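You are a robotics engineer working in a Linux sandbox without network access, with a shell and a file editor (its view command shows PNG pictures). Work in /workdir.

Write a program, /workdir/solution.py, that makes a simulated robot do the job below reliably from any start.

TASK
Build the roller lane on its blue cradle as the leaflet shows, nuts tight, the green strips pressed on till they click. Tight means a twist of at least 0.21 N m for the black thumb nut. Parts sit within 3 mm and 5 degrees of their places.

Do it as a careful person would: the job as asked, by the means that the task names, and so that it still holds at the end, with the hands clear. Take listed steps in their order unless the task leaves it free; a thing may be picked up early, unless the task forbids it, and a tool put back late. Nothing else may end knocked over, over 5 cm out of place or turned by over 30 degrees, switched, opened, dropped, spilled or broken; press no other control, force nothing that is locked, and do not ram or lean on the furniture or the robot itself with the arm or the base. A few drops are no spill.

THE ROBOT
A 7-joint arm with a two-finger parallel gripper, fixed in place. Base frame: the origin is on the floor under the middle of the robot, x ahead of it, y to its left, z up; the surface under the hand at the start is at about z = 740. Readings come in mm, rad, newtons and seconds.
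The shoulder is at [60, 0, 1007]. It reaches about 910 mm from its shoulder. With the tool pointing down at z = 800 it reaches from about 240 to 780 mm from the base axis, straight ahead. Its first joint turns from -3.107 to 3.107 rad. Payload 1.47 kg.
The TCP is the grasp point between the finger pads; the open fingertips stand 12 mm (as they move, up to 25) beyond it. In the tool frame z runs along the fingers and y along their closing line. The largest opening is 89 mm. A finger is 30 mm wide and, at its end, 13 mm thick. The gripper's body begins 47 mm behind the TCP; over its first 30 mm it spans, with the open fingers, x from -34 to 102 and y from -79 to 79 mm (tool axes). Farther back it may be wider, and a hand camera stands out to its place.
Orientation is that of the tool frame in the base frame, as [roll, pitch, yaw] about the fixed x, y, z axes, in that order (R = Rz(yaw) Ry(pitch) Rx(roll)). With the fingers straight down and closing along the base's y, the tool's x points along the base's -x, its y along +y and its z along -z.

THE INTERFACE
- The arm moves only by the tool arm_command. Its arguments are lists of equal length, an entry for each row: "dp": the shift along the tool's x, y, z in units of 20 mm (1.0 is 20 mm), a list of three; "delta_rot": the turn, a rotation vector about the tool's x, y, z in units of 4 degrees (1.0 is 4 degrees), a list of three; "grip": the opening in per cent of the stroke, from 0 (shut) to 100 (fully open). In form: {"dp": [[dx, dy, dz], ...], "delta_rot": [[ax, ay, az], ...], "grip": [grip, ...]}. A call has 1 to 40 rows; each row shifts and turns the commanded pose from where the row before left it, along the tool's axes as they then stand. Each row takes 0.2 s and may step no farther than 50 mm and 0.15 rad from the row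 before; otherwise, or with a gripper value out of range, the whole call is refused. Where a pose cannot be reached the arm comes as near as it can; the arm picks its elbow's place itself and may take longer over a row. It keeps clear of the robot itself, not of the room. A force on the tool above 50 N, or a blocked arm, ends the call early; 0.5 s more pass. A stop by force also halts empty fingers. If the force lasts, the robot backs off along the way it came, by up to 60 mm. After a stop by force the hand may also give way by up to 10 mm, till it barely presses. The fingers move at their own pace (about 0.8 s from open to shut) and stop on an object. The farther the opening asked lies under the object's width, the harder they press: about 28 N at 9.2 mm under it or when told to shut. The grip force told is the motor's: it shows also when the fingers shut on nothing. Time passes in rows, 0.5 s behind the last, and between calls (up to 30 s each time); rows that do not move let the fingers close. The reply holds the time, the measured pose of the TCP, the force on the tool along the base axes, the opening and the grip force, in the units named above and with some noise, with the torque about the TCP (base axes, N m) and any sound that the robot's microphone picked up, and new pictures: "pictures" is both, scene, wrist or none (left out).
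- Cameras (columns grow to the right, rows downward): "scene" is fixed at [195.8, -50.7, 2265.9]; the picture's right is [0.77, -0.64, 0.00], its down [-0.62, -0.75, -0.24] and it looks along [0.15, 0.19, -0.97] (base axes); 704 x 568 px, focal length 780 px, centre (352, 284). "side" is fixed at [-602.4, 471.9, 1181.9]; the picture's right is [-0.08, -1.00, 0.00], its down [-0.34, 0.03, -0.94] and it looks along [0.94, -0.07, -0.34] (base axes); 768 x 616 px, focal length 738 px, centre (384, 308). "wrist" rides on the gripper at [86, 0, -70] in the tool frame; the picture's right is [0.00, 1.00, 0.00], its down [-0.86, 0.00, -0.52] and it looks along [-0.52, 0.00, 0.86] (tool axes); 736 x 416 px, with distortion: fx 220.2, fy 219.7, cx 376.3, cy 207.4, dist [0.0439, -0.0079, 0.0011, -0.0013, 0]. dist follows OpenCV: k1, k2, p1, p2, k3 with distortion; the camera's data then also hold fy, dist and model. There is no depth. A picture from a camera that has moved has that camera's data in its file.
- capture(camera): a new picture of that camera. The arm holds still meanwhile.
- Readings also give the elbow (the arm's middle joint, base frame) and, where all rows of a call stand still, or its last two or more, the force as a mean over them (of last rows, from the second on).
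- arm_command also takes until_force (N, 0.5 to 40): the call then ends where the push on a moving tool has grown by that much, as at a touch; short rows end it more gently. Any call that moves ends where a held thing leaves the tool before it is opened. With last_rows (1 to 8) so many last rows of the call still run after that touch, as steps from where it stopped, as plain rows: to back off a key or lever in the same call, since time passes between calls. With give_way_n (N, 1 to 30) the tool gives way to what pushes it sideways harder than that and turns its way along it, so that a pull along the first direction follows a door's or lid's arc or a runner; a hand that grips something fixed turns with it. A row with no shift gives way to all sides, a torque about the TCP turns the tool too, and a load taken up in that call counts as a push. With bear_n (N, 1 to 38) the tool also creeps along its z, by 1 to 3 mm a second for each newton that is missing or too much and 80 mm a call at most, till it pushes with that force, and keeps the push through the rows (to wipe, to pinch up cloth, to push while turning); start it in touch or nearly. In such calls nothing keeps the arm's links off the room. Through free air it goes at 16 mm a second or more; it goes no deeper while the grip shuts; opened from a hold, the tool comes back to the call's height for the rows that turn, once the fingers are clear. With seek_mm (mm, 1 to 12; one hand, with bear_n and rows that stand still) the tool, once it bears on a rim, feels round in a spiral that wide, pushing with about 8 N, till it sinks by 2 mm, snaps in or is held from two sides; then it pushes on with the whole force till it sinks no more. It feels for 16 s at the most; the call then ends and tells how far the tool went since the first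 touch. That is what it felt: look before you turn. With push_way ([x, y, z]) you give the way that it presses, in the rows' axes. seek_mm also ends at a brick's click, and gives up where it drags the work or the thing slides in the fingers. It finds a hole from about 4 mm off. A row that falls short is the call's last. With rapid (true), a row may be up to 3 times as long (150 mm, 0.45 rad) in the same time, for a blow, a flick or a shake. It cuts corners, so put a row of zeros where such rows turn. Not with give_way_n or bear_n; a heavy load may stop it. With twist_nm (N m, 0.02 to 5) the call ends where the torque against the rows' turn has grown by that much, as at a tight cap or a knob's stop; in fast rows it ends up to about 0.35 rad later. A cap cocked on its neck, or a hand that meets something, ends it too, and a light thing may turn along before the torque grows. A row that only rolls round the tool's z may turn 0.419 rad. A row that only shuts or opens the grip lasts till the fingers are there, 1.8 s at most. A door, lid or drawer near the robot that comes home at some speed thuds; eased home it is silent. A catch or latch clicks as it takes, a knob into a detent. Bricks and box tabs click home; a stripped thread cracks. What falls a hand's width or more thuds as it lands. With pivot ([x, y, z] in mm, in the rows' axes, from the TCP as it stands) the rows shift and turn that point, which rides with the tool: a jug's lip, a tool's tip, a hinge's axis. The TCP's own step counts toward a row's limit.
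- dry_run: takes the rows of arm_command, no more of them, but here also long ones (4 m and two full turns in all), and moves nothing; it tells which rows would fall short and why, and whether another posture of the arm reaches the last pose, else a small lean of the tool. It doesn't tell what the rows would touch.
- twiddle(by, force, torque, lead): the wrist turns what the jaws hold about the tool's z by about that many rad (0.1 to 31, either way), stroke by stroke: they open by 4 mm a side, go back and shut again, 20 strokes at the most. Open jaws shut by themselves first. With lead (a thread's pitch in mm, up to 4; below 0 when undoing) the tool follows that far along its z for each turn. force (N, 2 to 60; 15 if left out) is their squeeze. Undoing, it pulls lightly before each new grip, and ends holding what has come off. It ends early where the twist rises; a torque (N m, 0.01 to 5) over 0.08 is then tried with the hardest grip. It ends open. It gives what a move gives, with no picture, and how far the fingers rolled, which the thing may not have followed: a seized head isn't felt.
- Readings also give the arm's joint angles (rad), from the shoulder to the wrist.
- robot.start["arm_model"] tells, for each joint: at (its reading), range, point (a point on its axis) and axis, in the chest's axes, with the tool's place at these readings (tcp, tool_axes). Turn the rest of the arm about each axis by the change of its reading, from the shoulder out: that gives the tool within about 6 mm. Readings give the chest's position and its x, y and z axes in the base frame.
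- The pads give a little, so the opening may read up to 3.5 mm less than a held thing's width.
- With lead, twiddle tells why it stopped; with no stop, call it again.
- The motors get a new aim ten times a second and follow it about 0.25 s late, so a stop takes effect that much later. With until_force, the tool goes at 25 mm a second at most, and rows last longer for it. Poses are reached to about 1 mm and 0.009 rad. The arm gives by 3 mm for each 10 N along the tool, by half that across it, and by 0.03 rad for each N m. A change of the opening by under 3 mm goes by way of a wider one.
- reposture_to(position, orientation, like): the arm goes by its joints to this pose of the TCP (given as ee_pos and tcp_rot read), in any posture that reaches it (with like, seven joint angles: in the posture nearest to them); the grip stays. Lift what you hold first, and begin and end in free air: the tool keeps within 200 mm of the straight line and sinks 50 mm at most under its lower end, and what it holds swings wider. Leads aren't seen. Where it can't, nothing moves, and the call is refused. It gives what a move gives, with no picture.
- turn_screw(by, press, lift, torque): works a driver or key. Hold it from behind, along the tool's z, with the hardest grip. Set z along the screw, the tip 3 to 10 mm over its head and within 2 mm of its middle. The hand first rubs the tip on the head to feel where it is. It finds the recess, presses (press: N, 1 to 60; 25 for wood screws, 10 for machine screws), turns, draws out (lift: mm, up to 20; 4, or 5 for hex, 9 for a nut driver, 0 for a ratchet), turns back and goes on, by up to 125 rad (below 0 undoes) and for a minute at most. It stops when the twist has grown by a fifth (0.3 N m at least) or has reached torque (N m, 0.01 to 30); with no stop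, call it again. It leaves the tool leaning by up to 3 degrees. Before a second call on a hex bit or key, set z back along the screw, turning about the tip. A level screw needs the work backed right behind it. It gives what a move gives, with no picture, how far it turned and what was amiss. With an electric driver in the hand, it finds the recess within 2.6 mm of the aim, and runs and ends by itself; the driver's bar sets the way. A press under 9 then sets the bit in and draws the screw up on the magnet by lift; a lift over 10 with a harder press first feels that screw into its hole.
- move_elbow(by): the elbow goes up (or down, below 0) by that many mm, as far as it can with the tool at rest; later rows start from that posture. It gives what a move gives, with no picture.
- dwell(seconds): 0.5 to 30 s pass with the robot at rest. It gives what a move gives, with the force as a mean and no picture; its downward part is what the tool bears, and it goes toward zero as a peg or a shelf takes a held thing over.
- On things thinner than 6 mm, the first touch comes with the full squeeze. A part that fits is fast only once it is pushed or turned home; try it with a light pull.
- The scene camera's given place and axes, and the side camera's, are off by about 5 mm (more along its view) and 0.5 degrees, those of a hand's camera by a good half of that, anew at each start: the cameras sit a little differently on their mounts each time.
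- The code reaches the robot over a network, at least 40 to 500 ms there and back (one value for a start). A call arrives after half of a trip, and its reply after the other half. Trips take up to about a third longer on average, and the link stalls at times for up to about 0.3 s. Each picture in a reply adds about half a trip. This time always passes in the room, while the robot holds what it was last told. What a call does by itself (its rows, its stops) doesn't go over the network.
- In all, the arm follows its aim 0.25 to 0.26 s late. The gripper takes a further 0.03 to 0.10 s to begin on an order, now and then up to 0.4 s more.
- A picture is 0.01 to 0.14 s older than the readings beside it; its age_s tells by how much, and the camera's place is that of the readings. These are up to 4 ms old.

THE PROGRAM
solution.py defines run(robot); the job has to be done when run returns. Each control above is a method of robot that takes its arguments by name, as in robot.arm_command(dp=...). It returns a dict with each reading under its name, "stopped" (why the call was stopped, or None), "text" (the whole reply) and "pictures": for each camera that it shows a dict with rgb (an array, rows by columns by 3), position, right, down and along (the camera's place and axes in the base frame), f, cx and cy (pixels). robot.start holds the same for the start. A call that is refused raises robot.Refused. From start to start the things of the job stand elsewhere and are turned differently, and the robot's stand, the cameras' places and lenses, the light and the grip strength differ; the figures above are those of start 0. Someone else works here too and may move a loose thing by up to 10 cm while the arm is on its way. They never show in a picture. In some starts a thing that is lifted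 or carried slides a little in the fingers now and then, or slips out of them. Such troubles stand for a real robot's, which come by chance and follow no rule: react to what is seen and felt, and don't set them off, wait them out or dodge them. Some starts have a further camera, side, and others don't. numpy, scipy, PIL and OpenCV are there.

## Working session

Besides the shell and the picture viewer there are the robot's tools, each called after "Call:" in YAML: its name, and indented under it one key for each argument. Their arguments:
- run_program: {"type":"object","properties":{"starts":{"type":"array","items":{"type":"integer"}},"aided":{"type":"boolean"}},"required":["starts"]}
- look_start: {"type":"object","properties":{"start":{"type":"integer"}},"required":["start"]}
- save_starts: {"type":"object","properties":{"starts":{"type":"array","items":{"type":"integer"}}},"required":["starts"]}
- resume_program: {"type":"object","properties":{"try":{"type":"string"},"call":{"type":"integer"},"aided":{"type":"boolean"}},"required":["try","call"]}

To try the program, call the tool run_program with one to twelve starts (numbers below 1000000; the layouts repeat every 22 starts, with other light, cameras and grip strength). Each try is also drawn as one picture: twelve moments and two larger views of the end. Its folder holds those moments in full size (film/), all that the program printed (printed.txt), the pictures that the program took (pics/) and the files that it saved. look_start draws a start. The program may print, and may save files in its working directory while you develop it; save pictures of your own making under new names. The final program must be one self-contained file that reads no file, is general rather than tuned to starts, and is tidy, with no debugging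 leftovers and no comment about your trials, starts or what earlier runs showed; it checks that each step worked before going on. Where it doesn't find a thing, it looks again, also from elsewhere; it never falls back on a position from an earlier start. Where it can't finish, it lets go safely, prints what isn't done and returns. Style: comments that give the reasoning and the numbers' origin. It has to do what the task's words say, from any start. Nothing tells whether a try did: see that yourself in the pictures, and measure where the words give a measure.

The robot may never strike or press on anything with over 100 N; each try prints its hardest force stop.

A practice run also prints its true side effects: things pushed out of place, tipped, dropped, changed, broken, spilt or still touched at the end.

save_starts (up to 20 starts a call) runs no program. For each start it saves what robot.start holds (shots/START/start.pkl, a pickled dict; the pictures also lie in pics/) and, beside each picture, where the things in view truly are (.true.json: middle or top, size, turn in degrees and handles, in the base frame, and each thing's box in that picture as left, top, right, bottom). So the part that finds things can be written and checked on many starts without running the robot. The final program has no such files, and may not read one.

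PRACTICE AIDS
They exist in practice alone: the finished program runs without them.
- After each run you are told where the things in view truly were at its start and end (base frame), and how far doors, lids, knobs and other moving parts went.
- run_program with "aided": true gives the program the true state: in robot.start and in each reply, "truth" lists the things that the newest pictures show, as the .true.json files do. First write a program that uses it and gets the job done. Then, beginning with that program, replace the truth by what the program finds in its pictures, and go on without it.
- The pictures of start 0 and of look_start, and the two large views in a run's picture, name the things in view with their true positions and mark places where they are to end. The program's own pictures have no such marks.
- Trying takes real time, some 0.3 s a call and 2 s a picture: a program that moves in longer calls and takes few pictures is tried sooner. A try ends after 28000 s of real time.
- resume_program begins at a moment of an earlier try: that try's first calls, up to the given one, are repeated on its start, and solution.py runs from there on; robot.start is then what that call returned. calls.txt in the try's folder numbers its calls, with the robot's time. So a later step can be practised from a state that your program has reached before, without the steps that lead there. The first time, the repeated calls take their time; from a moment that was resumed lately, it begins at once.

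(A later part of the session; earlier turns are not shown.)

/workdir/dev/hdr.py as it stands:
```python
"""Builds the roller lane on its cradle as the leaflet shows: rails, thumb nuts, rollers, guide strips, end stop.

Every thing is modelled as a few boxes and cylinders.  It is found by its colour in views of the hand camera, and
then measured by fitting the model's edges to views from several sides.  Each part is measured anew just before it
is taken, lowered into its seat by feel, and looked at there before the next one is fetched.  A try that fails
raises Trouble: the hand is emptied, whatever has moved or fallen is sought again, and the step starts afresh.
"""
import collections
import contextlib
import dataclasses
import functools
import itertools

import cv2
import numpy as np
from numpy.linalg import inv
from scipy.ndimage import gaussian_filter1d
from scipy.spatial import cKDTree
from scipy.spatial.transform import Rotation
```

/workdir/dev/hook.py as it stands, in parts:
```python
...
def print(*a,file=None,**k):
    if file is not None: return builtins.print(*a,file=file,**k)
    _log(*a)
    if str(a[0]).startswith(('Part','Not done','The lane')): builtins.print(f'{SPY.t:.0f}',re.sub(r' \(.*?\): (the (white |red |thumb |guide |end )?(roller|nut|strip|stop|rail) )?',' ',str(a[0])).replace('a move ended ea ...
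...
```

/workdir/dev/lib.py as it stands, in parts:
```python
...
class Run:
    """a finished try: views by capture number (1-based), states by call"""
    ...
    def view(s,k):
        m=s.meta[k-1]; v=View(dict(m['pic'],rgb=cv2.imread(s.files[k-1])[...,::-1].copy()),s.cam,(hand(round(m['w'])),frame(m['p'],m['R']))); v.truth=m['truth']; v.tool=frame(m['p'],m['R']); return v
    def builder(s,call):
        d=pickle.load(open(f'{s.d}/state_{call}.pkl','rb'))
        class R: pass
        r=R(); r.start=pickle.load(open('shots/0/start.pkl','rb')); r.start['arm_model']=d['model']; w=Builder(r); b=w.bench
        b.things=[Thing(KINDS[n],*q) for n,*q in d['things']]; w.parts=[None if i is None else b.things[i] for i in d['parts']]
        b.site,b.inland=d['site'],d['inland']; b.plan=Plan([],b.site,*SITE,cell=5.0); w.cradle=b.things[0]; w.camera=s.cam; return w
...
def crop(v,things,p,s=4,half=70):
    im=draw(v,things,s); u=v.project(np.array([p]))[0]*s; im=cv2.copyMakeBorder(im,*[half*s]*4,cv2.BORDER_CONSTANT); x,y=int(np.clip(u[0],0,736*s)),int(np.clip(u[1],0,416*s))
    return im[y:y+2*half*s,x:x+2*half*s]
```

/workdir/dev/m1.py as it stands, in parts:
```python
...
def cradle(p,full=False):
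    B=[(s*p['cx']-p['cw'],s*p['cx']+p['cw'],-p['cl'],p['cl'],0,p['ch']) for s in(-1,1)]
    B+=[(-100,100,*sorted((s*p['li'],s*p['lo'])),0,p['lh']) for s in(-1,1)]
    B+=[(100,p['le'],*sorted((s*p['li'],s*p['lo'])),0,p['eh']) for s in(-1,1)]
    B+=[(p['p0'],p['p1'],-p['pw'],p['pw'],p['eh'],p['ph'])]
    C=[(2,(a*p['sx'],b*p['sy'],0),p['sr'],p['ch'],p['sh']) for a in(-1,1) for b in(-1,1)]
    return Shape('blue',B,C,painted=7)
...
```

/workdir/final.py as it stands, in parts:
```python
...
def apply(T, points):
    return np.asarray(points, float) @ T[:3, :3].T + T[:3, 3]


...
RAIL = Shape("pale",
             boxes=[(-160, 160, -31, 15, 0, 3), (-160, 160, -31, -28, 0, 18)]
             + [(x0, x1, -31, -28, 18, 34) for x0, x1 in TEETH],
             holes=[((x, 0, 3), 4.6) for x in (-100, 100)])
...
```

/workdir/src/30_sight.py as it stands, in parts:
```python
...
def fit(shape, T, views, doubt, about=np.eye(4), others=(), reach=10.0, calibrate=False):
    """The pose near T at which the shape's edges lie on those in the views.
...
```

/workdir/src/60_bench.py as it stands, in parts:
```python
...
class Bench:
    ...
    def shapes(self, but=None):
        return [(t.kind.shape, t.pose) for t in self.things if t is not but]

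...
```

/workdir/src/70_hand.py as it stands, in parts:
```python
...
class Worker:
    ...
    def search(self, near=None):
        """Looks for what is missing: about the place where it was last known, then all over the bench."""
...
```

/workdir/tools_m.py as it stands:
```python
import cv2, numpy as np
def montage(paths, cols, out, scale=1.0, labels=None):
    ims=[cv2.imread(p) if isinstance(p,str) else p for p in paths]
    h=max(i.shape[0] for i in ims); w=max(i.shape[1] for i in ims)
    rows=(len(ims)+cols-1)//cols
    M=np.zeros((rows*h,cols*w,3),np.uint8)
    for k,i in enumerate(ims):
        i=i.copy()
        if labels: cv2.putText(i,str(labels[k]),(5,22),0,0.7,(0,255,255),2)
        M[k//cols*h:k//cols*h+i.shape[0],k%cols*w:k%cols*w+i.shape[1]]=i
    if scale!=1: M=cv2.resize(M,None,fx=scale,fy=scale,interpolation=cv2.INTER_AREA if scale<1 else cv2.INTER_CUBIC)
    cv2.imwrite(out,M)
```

```bash
cd /workdir; export OMP_NUM_THREADS=1 OPENBLAS_NUM_THREADS=1; grep -E "STEP|feel True|seek|follow 3 cradle" runs/031_start263/log.txt | head -48 | cut -c1-150; grep -E "#78[0-7] " runs/031_start263/moves.txt | cut -c1-420; tail -32 runs/031_start263/log.txt | cut -c1-170; cat > tmp/t6.py <<'E'
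exec(open('dev/lib.py').read())
r=Run('031_start263'); w=r.builder(805); b=w.bench
ims=[]
for k in (163,164,165,166):
    v=r.view(k); ims.append(crop(v,[],apply(b.things[0].pose,(140,0,42)),s=4,half=95))
cv2.imwrite('tmp/a.png',np.vstack([np.hstack(ims[:2]),np.hstack(ims[2:])]))
E
python tmp/t6.py
```

```text
64 #27 p12 ==== STEP 1 rail
143 #53 p17   feel True [319.3 175.4  11.6] y89.9 p-0.0 r0.0 F [0.3, 0.4, -0.4] M [0.04, 0.07, 0.03]
198 #81 p22   feel True [445.3 -24.7  11.1] y-120.0 p0.1 r-0.0 F [-0.3, 0.5, 0.5] M [0.02, 0.05, 0.02]
248 #109 p27   feel True [ 0.4 79.8 35. ] y0.1 p0.3 r-0.0 F [0.7, 0.3, -1.3] M [0.03, 0.05, 0.03]
266 #110 p27   seek [ 3.8 77.  16.1] y-3.2 p0.7 r1.0 None
268 #111 p27   feel True [ 3.  77.1 15.9] y-1.7 p0.7 r0.9 F [0.7, -1.2, 0.5] M [0.27, 0.02, 0.78]
282 #119 p30   follow 3 cradle [ 1.3 -1.3  0.1] y-0.5 p0.2 r0.0 m0.69 moved 2.2 
292 #125 p33   follow 3 cradle [ 1.  -0.9 -0.1] y-0.5 p0.3 r0.1 m0.74 moved 0.5 
292 #125 p33 ==== STEP 2 rail
343 #147 p38   feel True [  1.1 -79.9  33.2] y179.6 p-0.6 r-0.1 F [-0.4, -0.1, -1.5] M [-0.03, -0.01, 0.0]
361 #148 p38   seek [  1.7 -82.3  15.1] y-179.4 p-0.2 r-1.1 None
363 #149 p38   feel True [  1.7 -82.1  15.3] y-179.6 p-0.3 r-0.9 F [1.0, -0.4, -1.3] M [-0.03, -0.01, -0.22]
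378 #158 p41   follow 3 cradle [ 1.3 -2.5 -0.1] y-0.1 p0.2 r0.0 m0.65 moved 1.6 
386 #164 p44   follow 3 cradle [ 1.4 -2.5 -0. ] y-0.1 p0.3 r0.0 m0.80 moved 0.1 
386 #164 p44 ==== STEP 3 thumb nut
433 #191 p49   feel True [-98.3 -82.1  26.7] y-90.0 p-0.1 r0.5 F [-0.5, -1.5, -0.3] M [-0.01, -0.01, 0.02]
550 #241 p52   follow 3 cradle [ 1.3 -2.9 -0. ] y-0.0 p0.2 r-0.0 m0.80 moved 0.4 
550 #241 p52 ==== STEP 4 thumb nut
592 #265 p57   feel True [101.6  75.9  26.8] y-120.0 p-0.0 r0.3 F [-1.3, -0.1, -0.3] M [0.0, -0.01, -0.03]
710 #315 p60   follow 3 cradle [ 1.2 -2.6 -0. ] y0.0 p0.2 r-0.1 m0.65 moved 0.4 
710 #315 p60 ==== STEP 5 thumb nut
750 #337 p65   feel True [101.6 -81.4  34.8] y-150.0 p-0.3 r0.0 F [-0.3, -0.9, 0.0] M [-0.02, 0.02, -0.03]
753 #338 p65   seek [102.  -82.5  27.6] y-150.0 p-0.3 r0.0 stopped in row 3: it sank and bears again, or is h
755 #339 p65   feel True [102.  -82.5  27.6] y-150.0 p-0.3 r0.0 F [1.0, -0.3, 0.6] M [-0.01, -0.02, -0.03]
874 #389 p68   follow 3 cradle [ 0.7 -3.2 -0.3] y-0.1 p0.1 r-0.1 m0.76 moved 0.8 
874 #389 p68 ==== STEP 6 thumb nut
917 #413 p73   feel True [-98.8  76.   26.8] y-89.9 p-0.1 r0.1 F [-1.0, -0.2, -1.2] M [-0.01, 0.01, -0.01]
1034 #463 p76   follow 3 cradle [ 0.6 -2.9  0. ] y0.1 p0.2 r-0.1 m0.66 moved 0.4 
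1034 #463 p76 ==== STEP 7 white roller
1082 #491 p81   feel True [-139.4   -2.8   37. ] y90.0 p0.1 r-0.4 F [0.3, -0.2, 0.5] M [0.0, -0.03, -0.12]
1093 #499 p84 ==== STEP 8 white roller
1145 #527 p89   feel True [-99.2  -1.9  35.7] y90.0 p0.1 r-0.4 F [0.4, 0.1, 0.2] M [-0.03, -0.06, -0.13]
1156 #535 p92 ==== STEP 9 white roller
1213 #567 p105   follow 3 cradle [ 0.4 -3.   0.1] y0.0 p0.2 r-0.1 m0.63 moved 0.3 
1213 #567 p105 ==== STEP 9 white roller
1262 #589 p110   feel True [-59.2  -3.   37.1] y-90.2 p0.0 r0.1 F [0.8, 0.1, -0.2] M [-0.01, -0.09, -0.26]
1273 #597 p113 ==== STEP 10 white roller
1324 #620 p118   feel True [-19.1  -3.2  37. ] y89.9 p-0.1 r-0.3 F [-0.7, 1.5, -0.2] M [0.03, -0.13, -0.21]
1335 #628 p121 ==== STEP 11 red roller
1384 #652 p126   feel True [20.9 -3.5 36.9] y89.8 p-0.1 r0.0 F [0.8, 0.0, 0.2] M [0.02, 0.02, -0.19]
1395 #660 p129 ==== STEP 12 white roller
1456 #692 p142   follow 3 cradle [ 0.5 -3.   0.1] y-0.0 p0.1 r-0.1 m0.64 moved 0.1 
1456 #692 p142 ==== STEP 12 white roller
1507 #717 p147   feel True [61.1 -1.7 51.6] y-90.1 p0.2 r0.4 F [-0.1, -1.0, 0.8] M [-0.01, -0.04, 0.01]
1512 #718 p147   seek [60.7 -5.  37.8] y-90.1 p0.2 r0.1 stopped in row 3: it sank and bears again, or is h
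1514 #719 p147   feel True [60.6 -4.5 37.8] y-90.1 p0.2 r0.0 F [-0.8, -1.0, 0.8] M [0.02, 0.01, -0.05]
1524 #727 p150 ==== STEP 13 white roller
1570 #749 p155   feel True [101.2  -3.4  49. ] y-90.0 p0.2 r0.3 F [-1.1, -0.2, 0.4] M [0.01, -0.03, -0.03]
1625.7 #780 arm_ n=1  p=[386.0, -109.6, 820.4] F=[0.9, -0.8, -0.9] M=[0.0, -0.01, 0.0] w=21.9 q3=-0.50 q7=-0.21 
1626.9 #781 arm_ n=1  p=[386.1, -109.7, 820.6] F=[0.0, -0.3, -0.3] M=[0.02, 0.03, 0.0] w=21.9 q3=-0.50 q7=-0.21 
1628.1 #782 arm_ n=1  p=[386.8, -110.2, 820.5] F=[-0.1, 0.2, -0.5] M=[0.01, -0.01, 0.04] w=21.9 q3=-0.50 q7=-0.21 
1632.7 #783 arm_ n=39 {'until_force': 5} p=[386.3, -110.4, 805.7] F=[0.2, -0.5, -1.1] M=[-0.03, 0.01, -0.01] w=21.9 q3=-0.50 q7=-0.24 ['stopped in row 18: the force on the tool changed by as much as was asked; the commanded pose now lies on the r']
1645.2 #784 arm_ n=3 {'bear_n': 8, 'seek_mm': 3.5, 'push_way': [0.001716442751237612, -0.001256959932396835, 0.9999977369354442]} p=[385.5, -110.7, 798.8] F=[-0.5, 0.8, 0.0] M=[0.02, 0.06, -0.24] w=22.1 q3=-0.50 q7=-0.30 ['the tool went since the first touch: [-0.7, -0.2, -6.1]', 'stopped in row 3: it sank and bears again, or is held from two sides; the commanded pose is now the measured o']
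1647.0 #785 arm_ n=10 {'until_force': 7} p=[385.5, -110.7, 798.7] F=[-0.2, -0.4, 0.3] M=[0.02, -0.01, -0.24] w=22.1 q3=-0.50 q7=-0.29 ['stopped in row 4: the force on the tool changed by as much as was asked; the commanded pose now lies on the ro']
1648.4 #786 arm_ n=1  p=[386.6, -110.8, 798.5] F=[-0.8, 1.1, -0.3] M=[0.02, -0.02, 0.04] w=27.7 q3=-0.50 q7=-0.30 
1650.3 #787 arm_ n=4  p=[385.7, -111.5, 830.0] F=[-0.2, -0.3, 0.5] M=[0.01, 0.02, -0.02] w=27.7 q3=-0.48 q7=-0.25 
2007 #1017 p237   measure 4 red roller [138.3 -12.8  43. ] y-93.1 p-0.1 r12.1 m0.86 moved 0.1 
2016 #1021 p237   feel True [138.  -15.8  42.3] y-93.6 p0.2 r11.9 F [-2.2, 0.3, -0.1] M [0.03, -0.09, -0.29]
Part 14 (red roller): the red roller is held fast.
2027 #1029 p240   follow 3 cradle [-2.3 -9.3  0. ] y-2.9 p0.2 r-0.1 m0.65 moved 1.6 
2027 #1029 p240 ==== STEP 14 red roller
2027 #1029 p240 PICK red roller [138.  -15.8  42.3] y-93.6 p0.2 r11.9
2039 #1037 p243   measure 3 red roller [137.8 -15.2  43. ] y-93.6 p-1.2 r11.9 m0.79 moved 0.9 
2039 #1037 p243   plan red roller [28.   0.  17.5] dir [0.0, -0.0, -1.0] 26 cost 3.9 roll -15 0.2s
2042 #1040 p244   follow 1 red roller [137.6 -18.7  42.9] y-93.4 p-1.2 r11.9 m0.89 moved 3.5 
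2042 #1040 p244   measure 4 red roller [137.8 -15.2  43. ] y-93.5 p-1.2 r11.9 m0.80 moved 0.1 
2054 #1047 p244   feel True [137.2 -17.7  43. ] y-94.1 p-0.7 r11.9 F [-3.3, 0.5, 3.1] M [-0.02, 0.06, -0.24]
Part 14 (red roller): the red roller is held fast.
2066 #1055 p247   follow 3 cradle [ -3.2 -10.2   0.1] y-3.5 p0.2 r-0.0 m0.64 moved 1.3 
2066 #1055 p247 ==== STEP 14 red roller
2066 #1055 p247 PICK red roller [137.2 -17.7  43. ] y-94.1 p-0.7 r11.9
2078 #1063 p250   measure 3 red roller [136.9 -17.5  43. ] y-94.2 p-0.8 r12.0 m0.82 moved 0.4 
2078 #1063 p250   plan red roller [-14.   -1.8  17.4] dir [0.0, 0.1, -0.99] 26 cost 4.5 roll -13 0.4s
2082 #1066 p251   follow 1 red roller [137.1 -18.1  43. ] y-94.3 p-0.8 r12.0 m0.82 moved 0.6 
2082 #1066 p251   measure 4 red roller [137.  -17.6  43. ] y-94.2 p-0.8 r12.0 m0.83 moved 0.1 
2093 #1072 p251   feel True [136.9 -19.   43.6] y-94.6 p-0.7 r18.0 F [-2.5, 1.1, 1.4] M [-0.03, -0.1, -0.13]
Part 14 (red roller): the red roller is held fast.
2103 #1080 p254   follow 3 cradle [ -3.3 -11.    0. ] y-3.7 p0.2 r-0.0 m0.65 moved 0.8 
2103 #1080 p254 ==== STEP 14 red roller
2103 #1080 p254 PICK red roller [136.9 -19.   43.6] y-94.6 p-0.7 r18.0
2115 #1088 p257   measure 3 red roller [136.7 -19.4  42.9] y-94.6 p-0.6 r18.0 m0.82 moved 0.8 
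2115 #1088 p257   plan red roller [14.   0.  17.5] dir [0.0, 0.0, -1.0] 26 cost 3.7 roll -14 0.2s
2119 #1091 p258   follow 1 red roller [136.7 -21.8  42.9] y-94.7 p-0.6 r18.0 m0.89 moved 2.5 
2119 #1091 p258   measure 4 red roller [136.8 -19.3  43. ] y-94.6 p-0.7 r18.0 m0.83 moved 0.2 
2130 #1097 p258   feel True [136.9 -22.2  42.4] y-95.2 p-0.4 r17.9 F [-4.9, 3.6, -0.3] M [0.05, 0.0, -0.29]
Part 14 (red roller): the red roller is held fast.
Not done: parts 14 (red roller), 15 (guide strip), 16 (guide strip), 17 (end stop).
2135 #1100 p258 END cpu 110 real 2115
```

View /workdir/tmp/a.png

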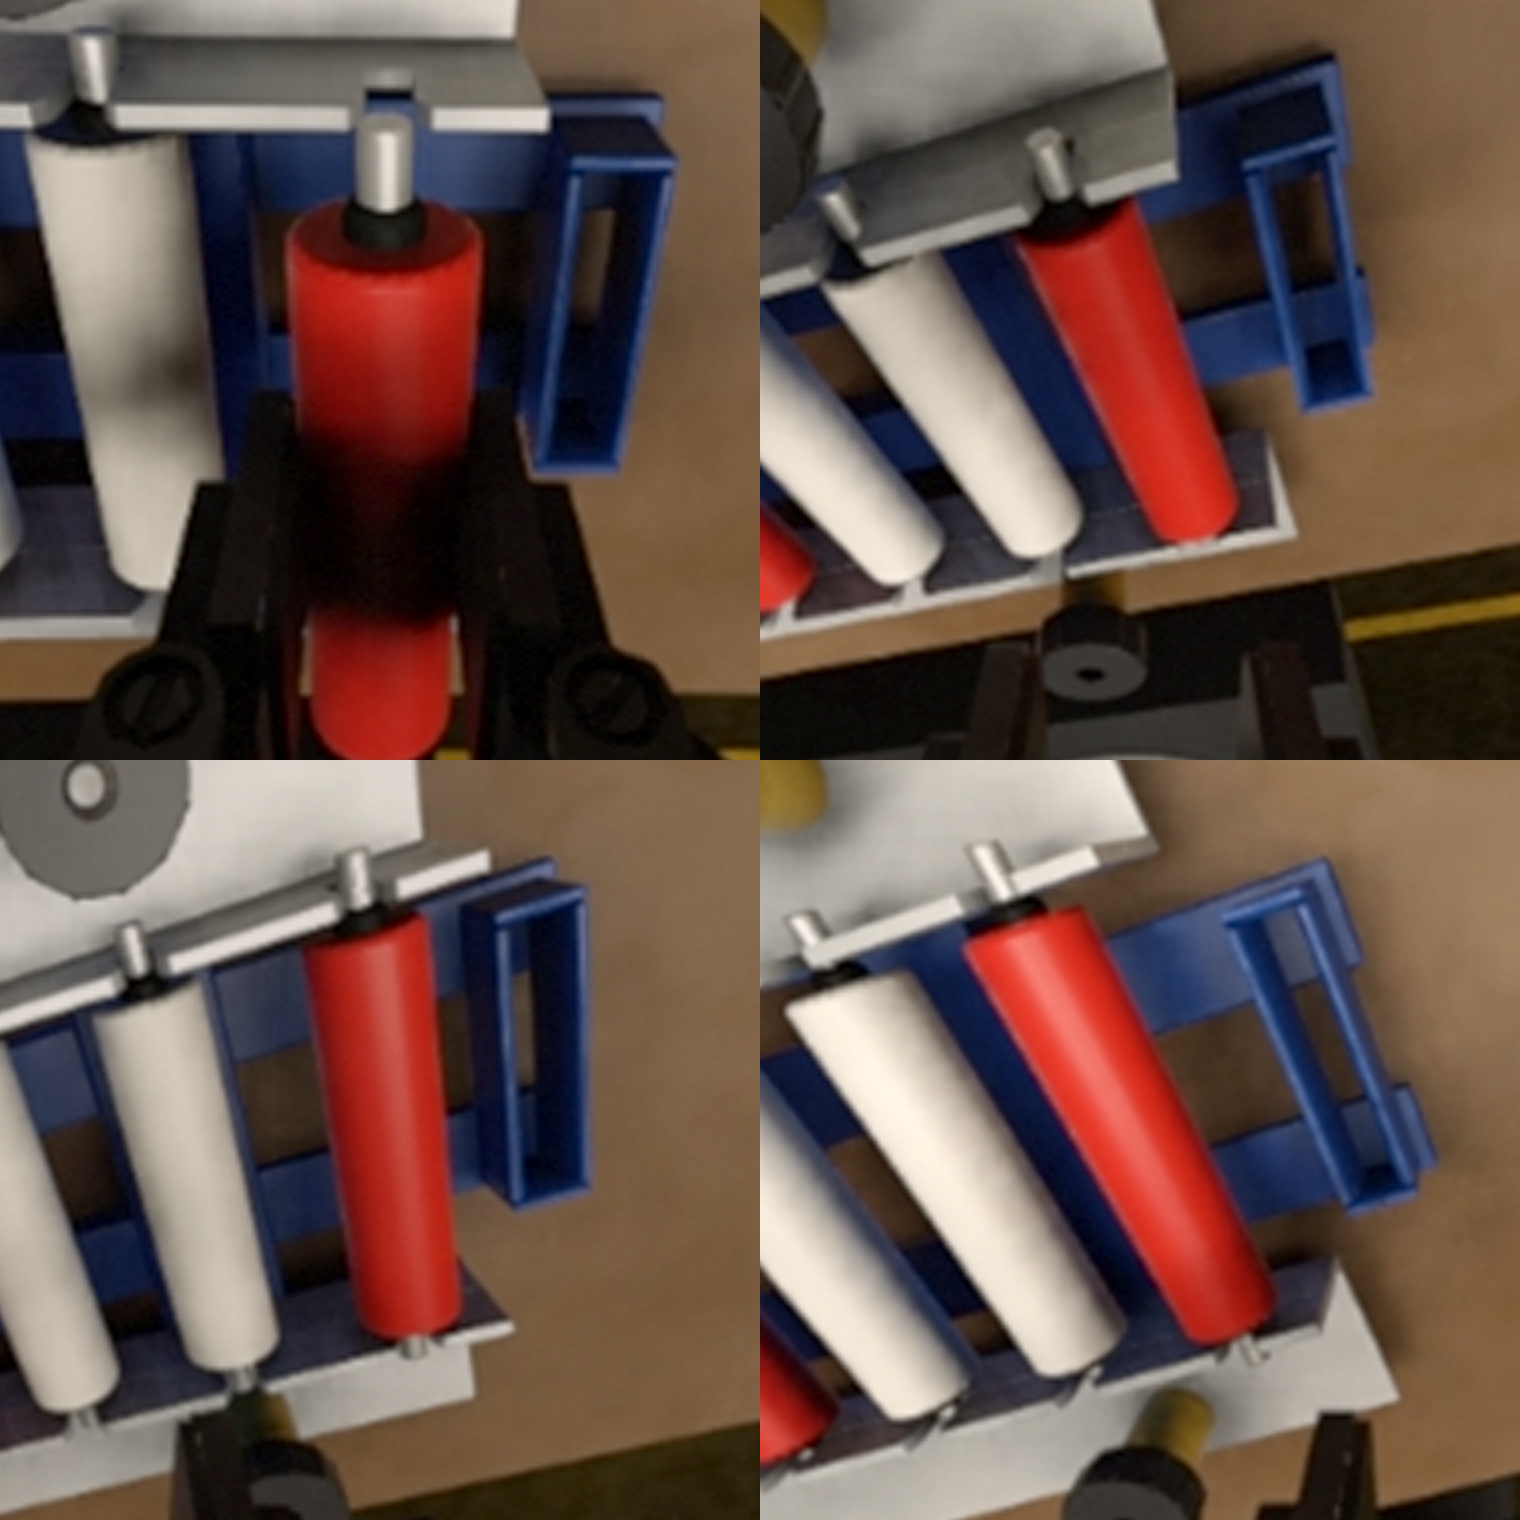

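```bash
cd /workdir; export OMP_NUM_THREADS=1 OPENBLAS_NUM_THREADS=1; ls runs/031_start263 | grep -v state_; cat > tmp/t8.py <<'E'
exec(open('dev/lib.py').read())
import re
for d in sorted(glob.glob('runs/030*')+glob.glob('runs/031*')):
    r=Run(d[5:]); L=open(d+'/log.txt').read()
    m=re.search(r'#(\d+) p(\d+) ==== STEP 7 ',L)
    if not m: continue
    w=r.builder(int(m[1])); b=w.bench; n=int(m[2]); C=w.cradle.pose
    V=[r.view(k) for k in range(n-2,n+1)]+[r.view(k) for k in range(n-10,n-7)]
    out=[]
    for t in w.parts[:2]:
        T=fit(RAIL,t.pose,V,(2,2,0.3,0.2,0.2,1),others=b.shapes(t),reach=0)
        out.append(apply(inv(C)@T,np.array([(-140,-31,34),(140,-31,34),(0,0,0)])))
    a,c=out
    print(d[-3:],'gap at -140/+140',round(a[0,1]-c[1,1],1),round(a[1,1]-c[0,1],1),'dx',round(a[2,0]-c[2,0],1),'seeks',len(re.findall('seek',L.split('==== STEP 7 ')[1].split('==== STEP 15')[0])),'z',re.findall(r'feel True \[ *\S+ +\S+ +(\S+) *\] y-?(?:89|90)\.',L.split('==== STEP 7 ')[1].split('==== STEP 15')[0])[:14],flush=True)
E
python tmp/t8.py
```

```text
cal.pkl
calls.txt
film
film.png
log.txt
meta.pkl
moves.txt
pics
printed.txt
solution.py
246 gap at -140/+140 95.8 95.9 dx 1.1 seeks 0 z ['36.8', '10.5', '37.5', '36.3']
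247 gap at -140/+140 95.5 95.8 dx -1.2 seeks 0 z ['41.6']
248 gap at -140/+140 95.7 95.5 dx 0.7 seeks 0 z ['36.8', '36.8', '36.9', '37.4', '38.7', '38.', '37.1', '37.6']
249 gap at -140/+140 95.1 95.9 dx 0.9 seeks 2 z ['47.7', '36.', '47.5', '37.4', '38.', '36.2', '37.2', '37.3', '38.3']
250 gap at -140/+140 96.3 94.6 dx 1.0 seeks 0 z ['36.3', '37.', '37.2', '37.', '36.3', '37.7', '37.6', '37.4']
251 gap at -140/+140 95.3 96.1 dx 0.9 seeks 0 z ['36.7', '37.1', '37.', '36.7', '37.6', '36.8', '10.4', '36.6', '36.2']
252 gap at -140/+140 95.2 95.4 dx -0.5 seeks 2 z ['36.5', '37.1', '37.2', '37.6', '48.7', '49.1', '36.3', '38.1', '38.2']
253 gap at -140/+140 96.0 97.2 dx 0.8 seeks 0 z ['7.7', '11.9']
254 gap at -140/+140 92.6 95.7 dx 1.5 seeks 0 z ['35.6', '35.1', '36.6', '36.6', '35.3', '11.3', '37.4', '11.5', '37.5', '37.2']
255 gap at -140/+140 94.9 96.3 dx -0.4 seeks 1 z ['37.2', '37.3', '37.4', '37.2', '37.6', '49.5', '37.3', '37.4', '37.5']
256 gap at -140/+140 94.0 96.1 dx -0.4 seeks 4 z ['44.', '32.7', '36.9', '36.4', '39.8', '36.6', '49.2', '37.', '49.2', '37.', '48.6', '36.2']
257 gap at -140/+140 97.6 95.6 dx 0.9 seeks 2 z ['37.9', '37.5', '37.3', '37.4', '37.2', '48.5', '36.5', '49.', '37.1', '36.9']
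258 gap at -140/+140 95.5 95.6 dx 0.3 seeks 2 z ['39.2', '50.9', '37.5', '37.4', '37.1', '37.3', '37.3', '51.9', '36.6']
260 gap at -140/+140 94.1 94.6 dx -0.0 seeks 3 z ['47.', '51.2', '37.4', '38.2']
261 gap at -140/+140 96.6 96.3 dx -0.3 seeks 0 z ['11.']
262 gap at -140/+140 95.4 94.9 dx 1.8 seeks 7 z ['48.3', '36.8', '49.5', '36.9', '37.9', '48.6', '36.8', '47.1', '35.4', '48.4', '36.7', '48.6', '36.5', '38.8']
263 gap at -140/+140 97.5 94.3 dx 1.5 seeks 3 z ['37.', '35.7', '37.1', '37.', '36.9', '51.6', '37.8', '49.', '37.1', '49.6', '42.6']
264 gap at -140/+140 95.7 96.0 dx 1.5 seeks 2 z ['37.3', '38.2', '36.7', '48.5', '38.2', '49.6', '38.9', '11.6', '36.9', '37.5']
265 gap at -140/+140 95.7 94.7 dx 0.9 seeks 4 z ['37.5', '43.5', '49.4', '39.8', '49.', '36.9', '36.9', '46.1', '34.1', '45.6', '36.1']
266 gap at -140/+140 95.4 96.6 dx -0.5 seeks 0 z ['37.2', '37.7', '36.4', '37.', '36.9', '37.4', '37.5', '11.4', '37.5']
267 gap at -140/+140 95.7 95.8 dx 0.3 seeks 0 z ['37.9', '36.9', '37.2', '37.3', '37.1', '37.1', '40.', '36.7']
```

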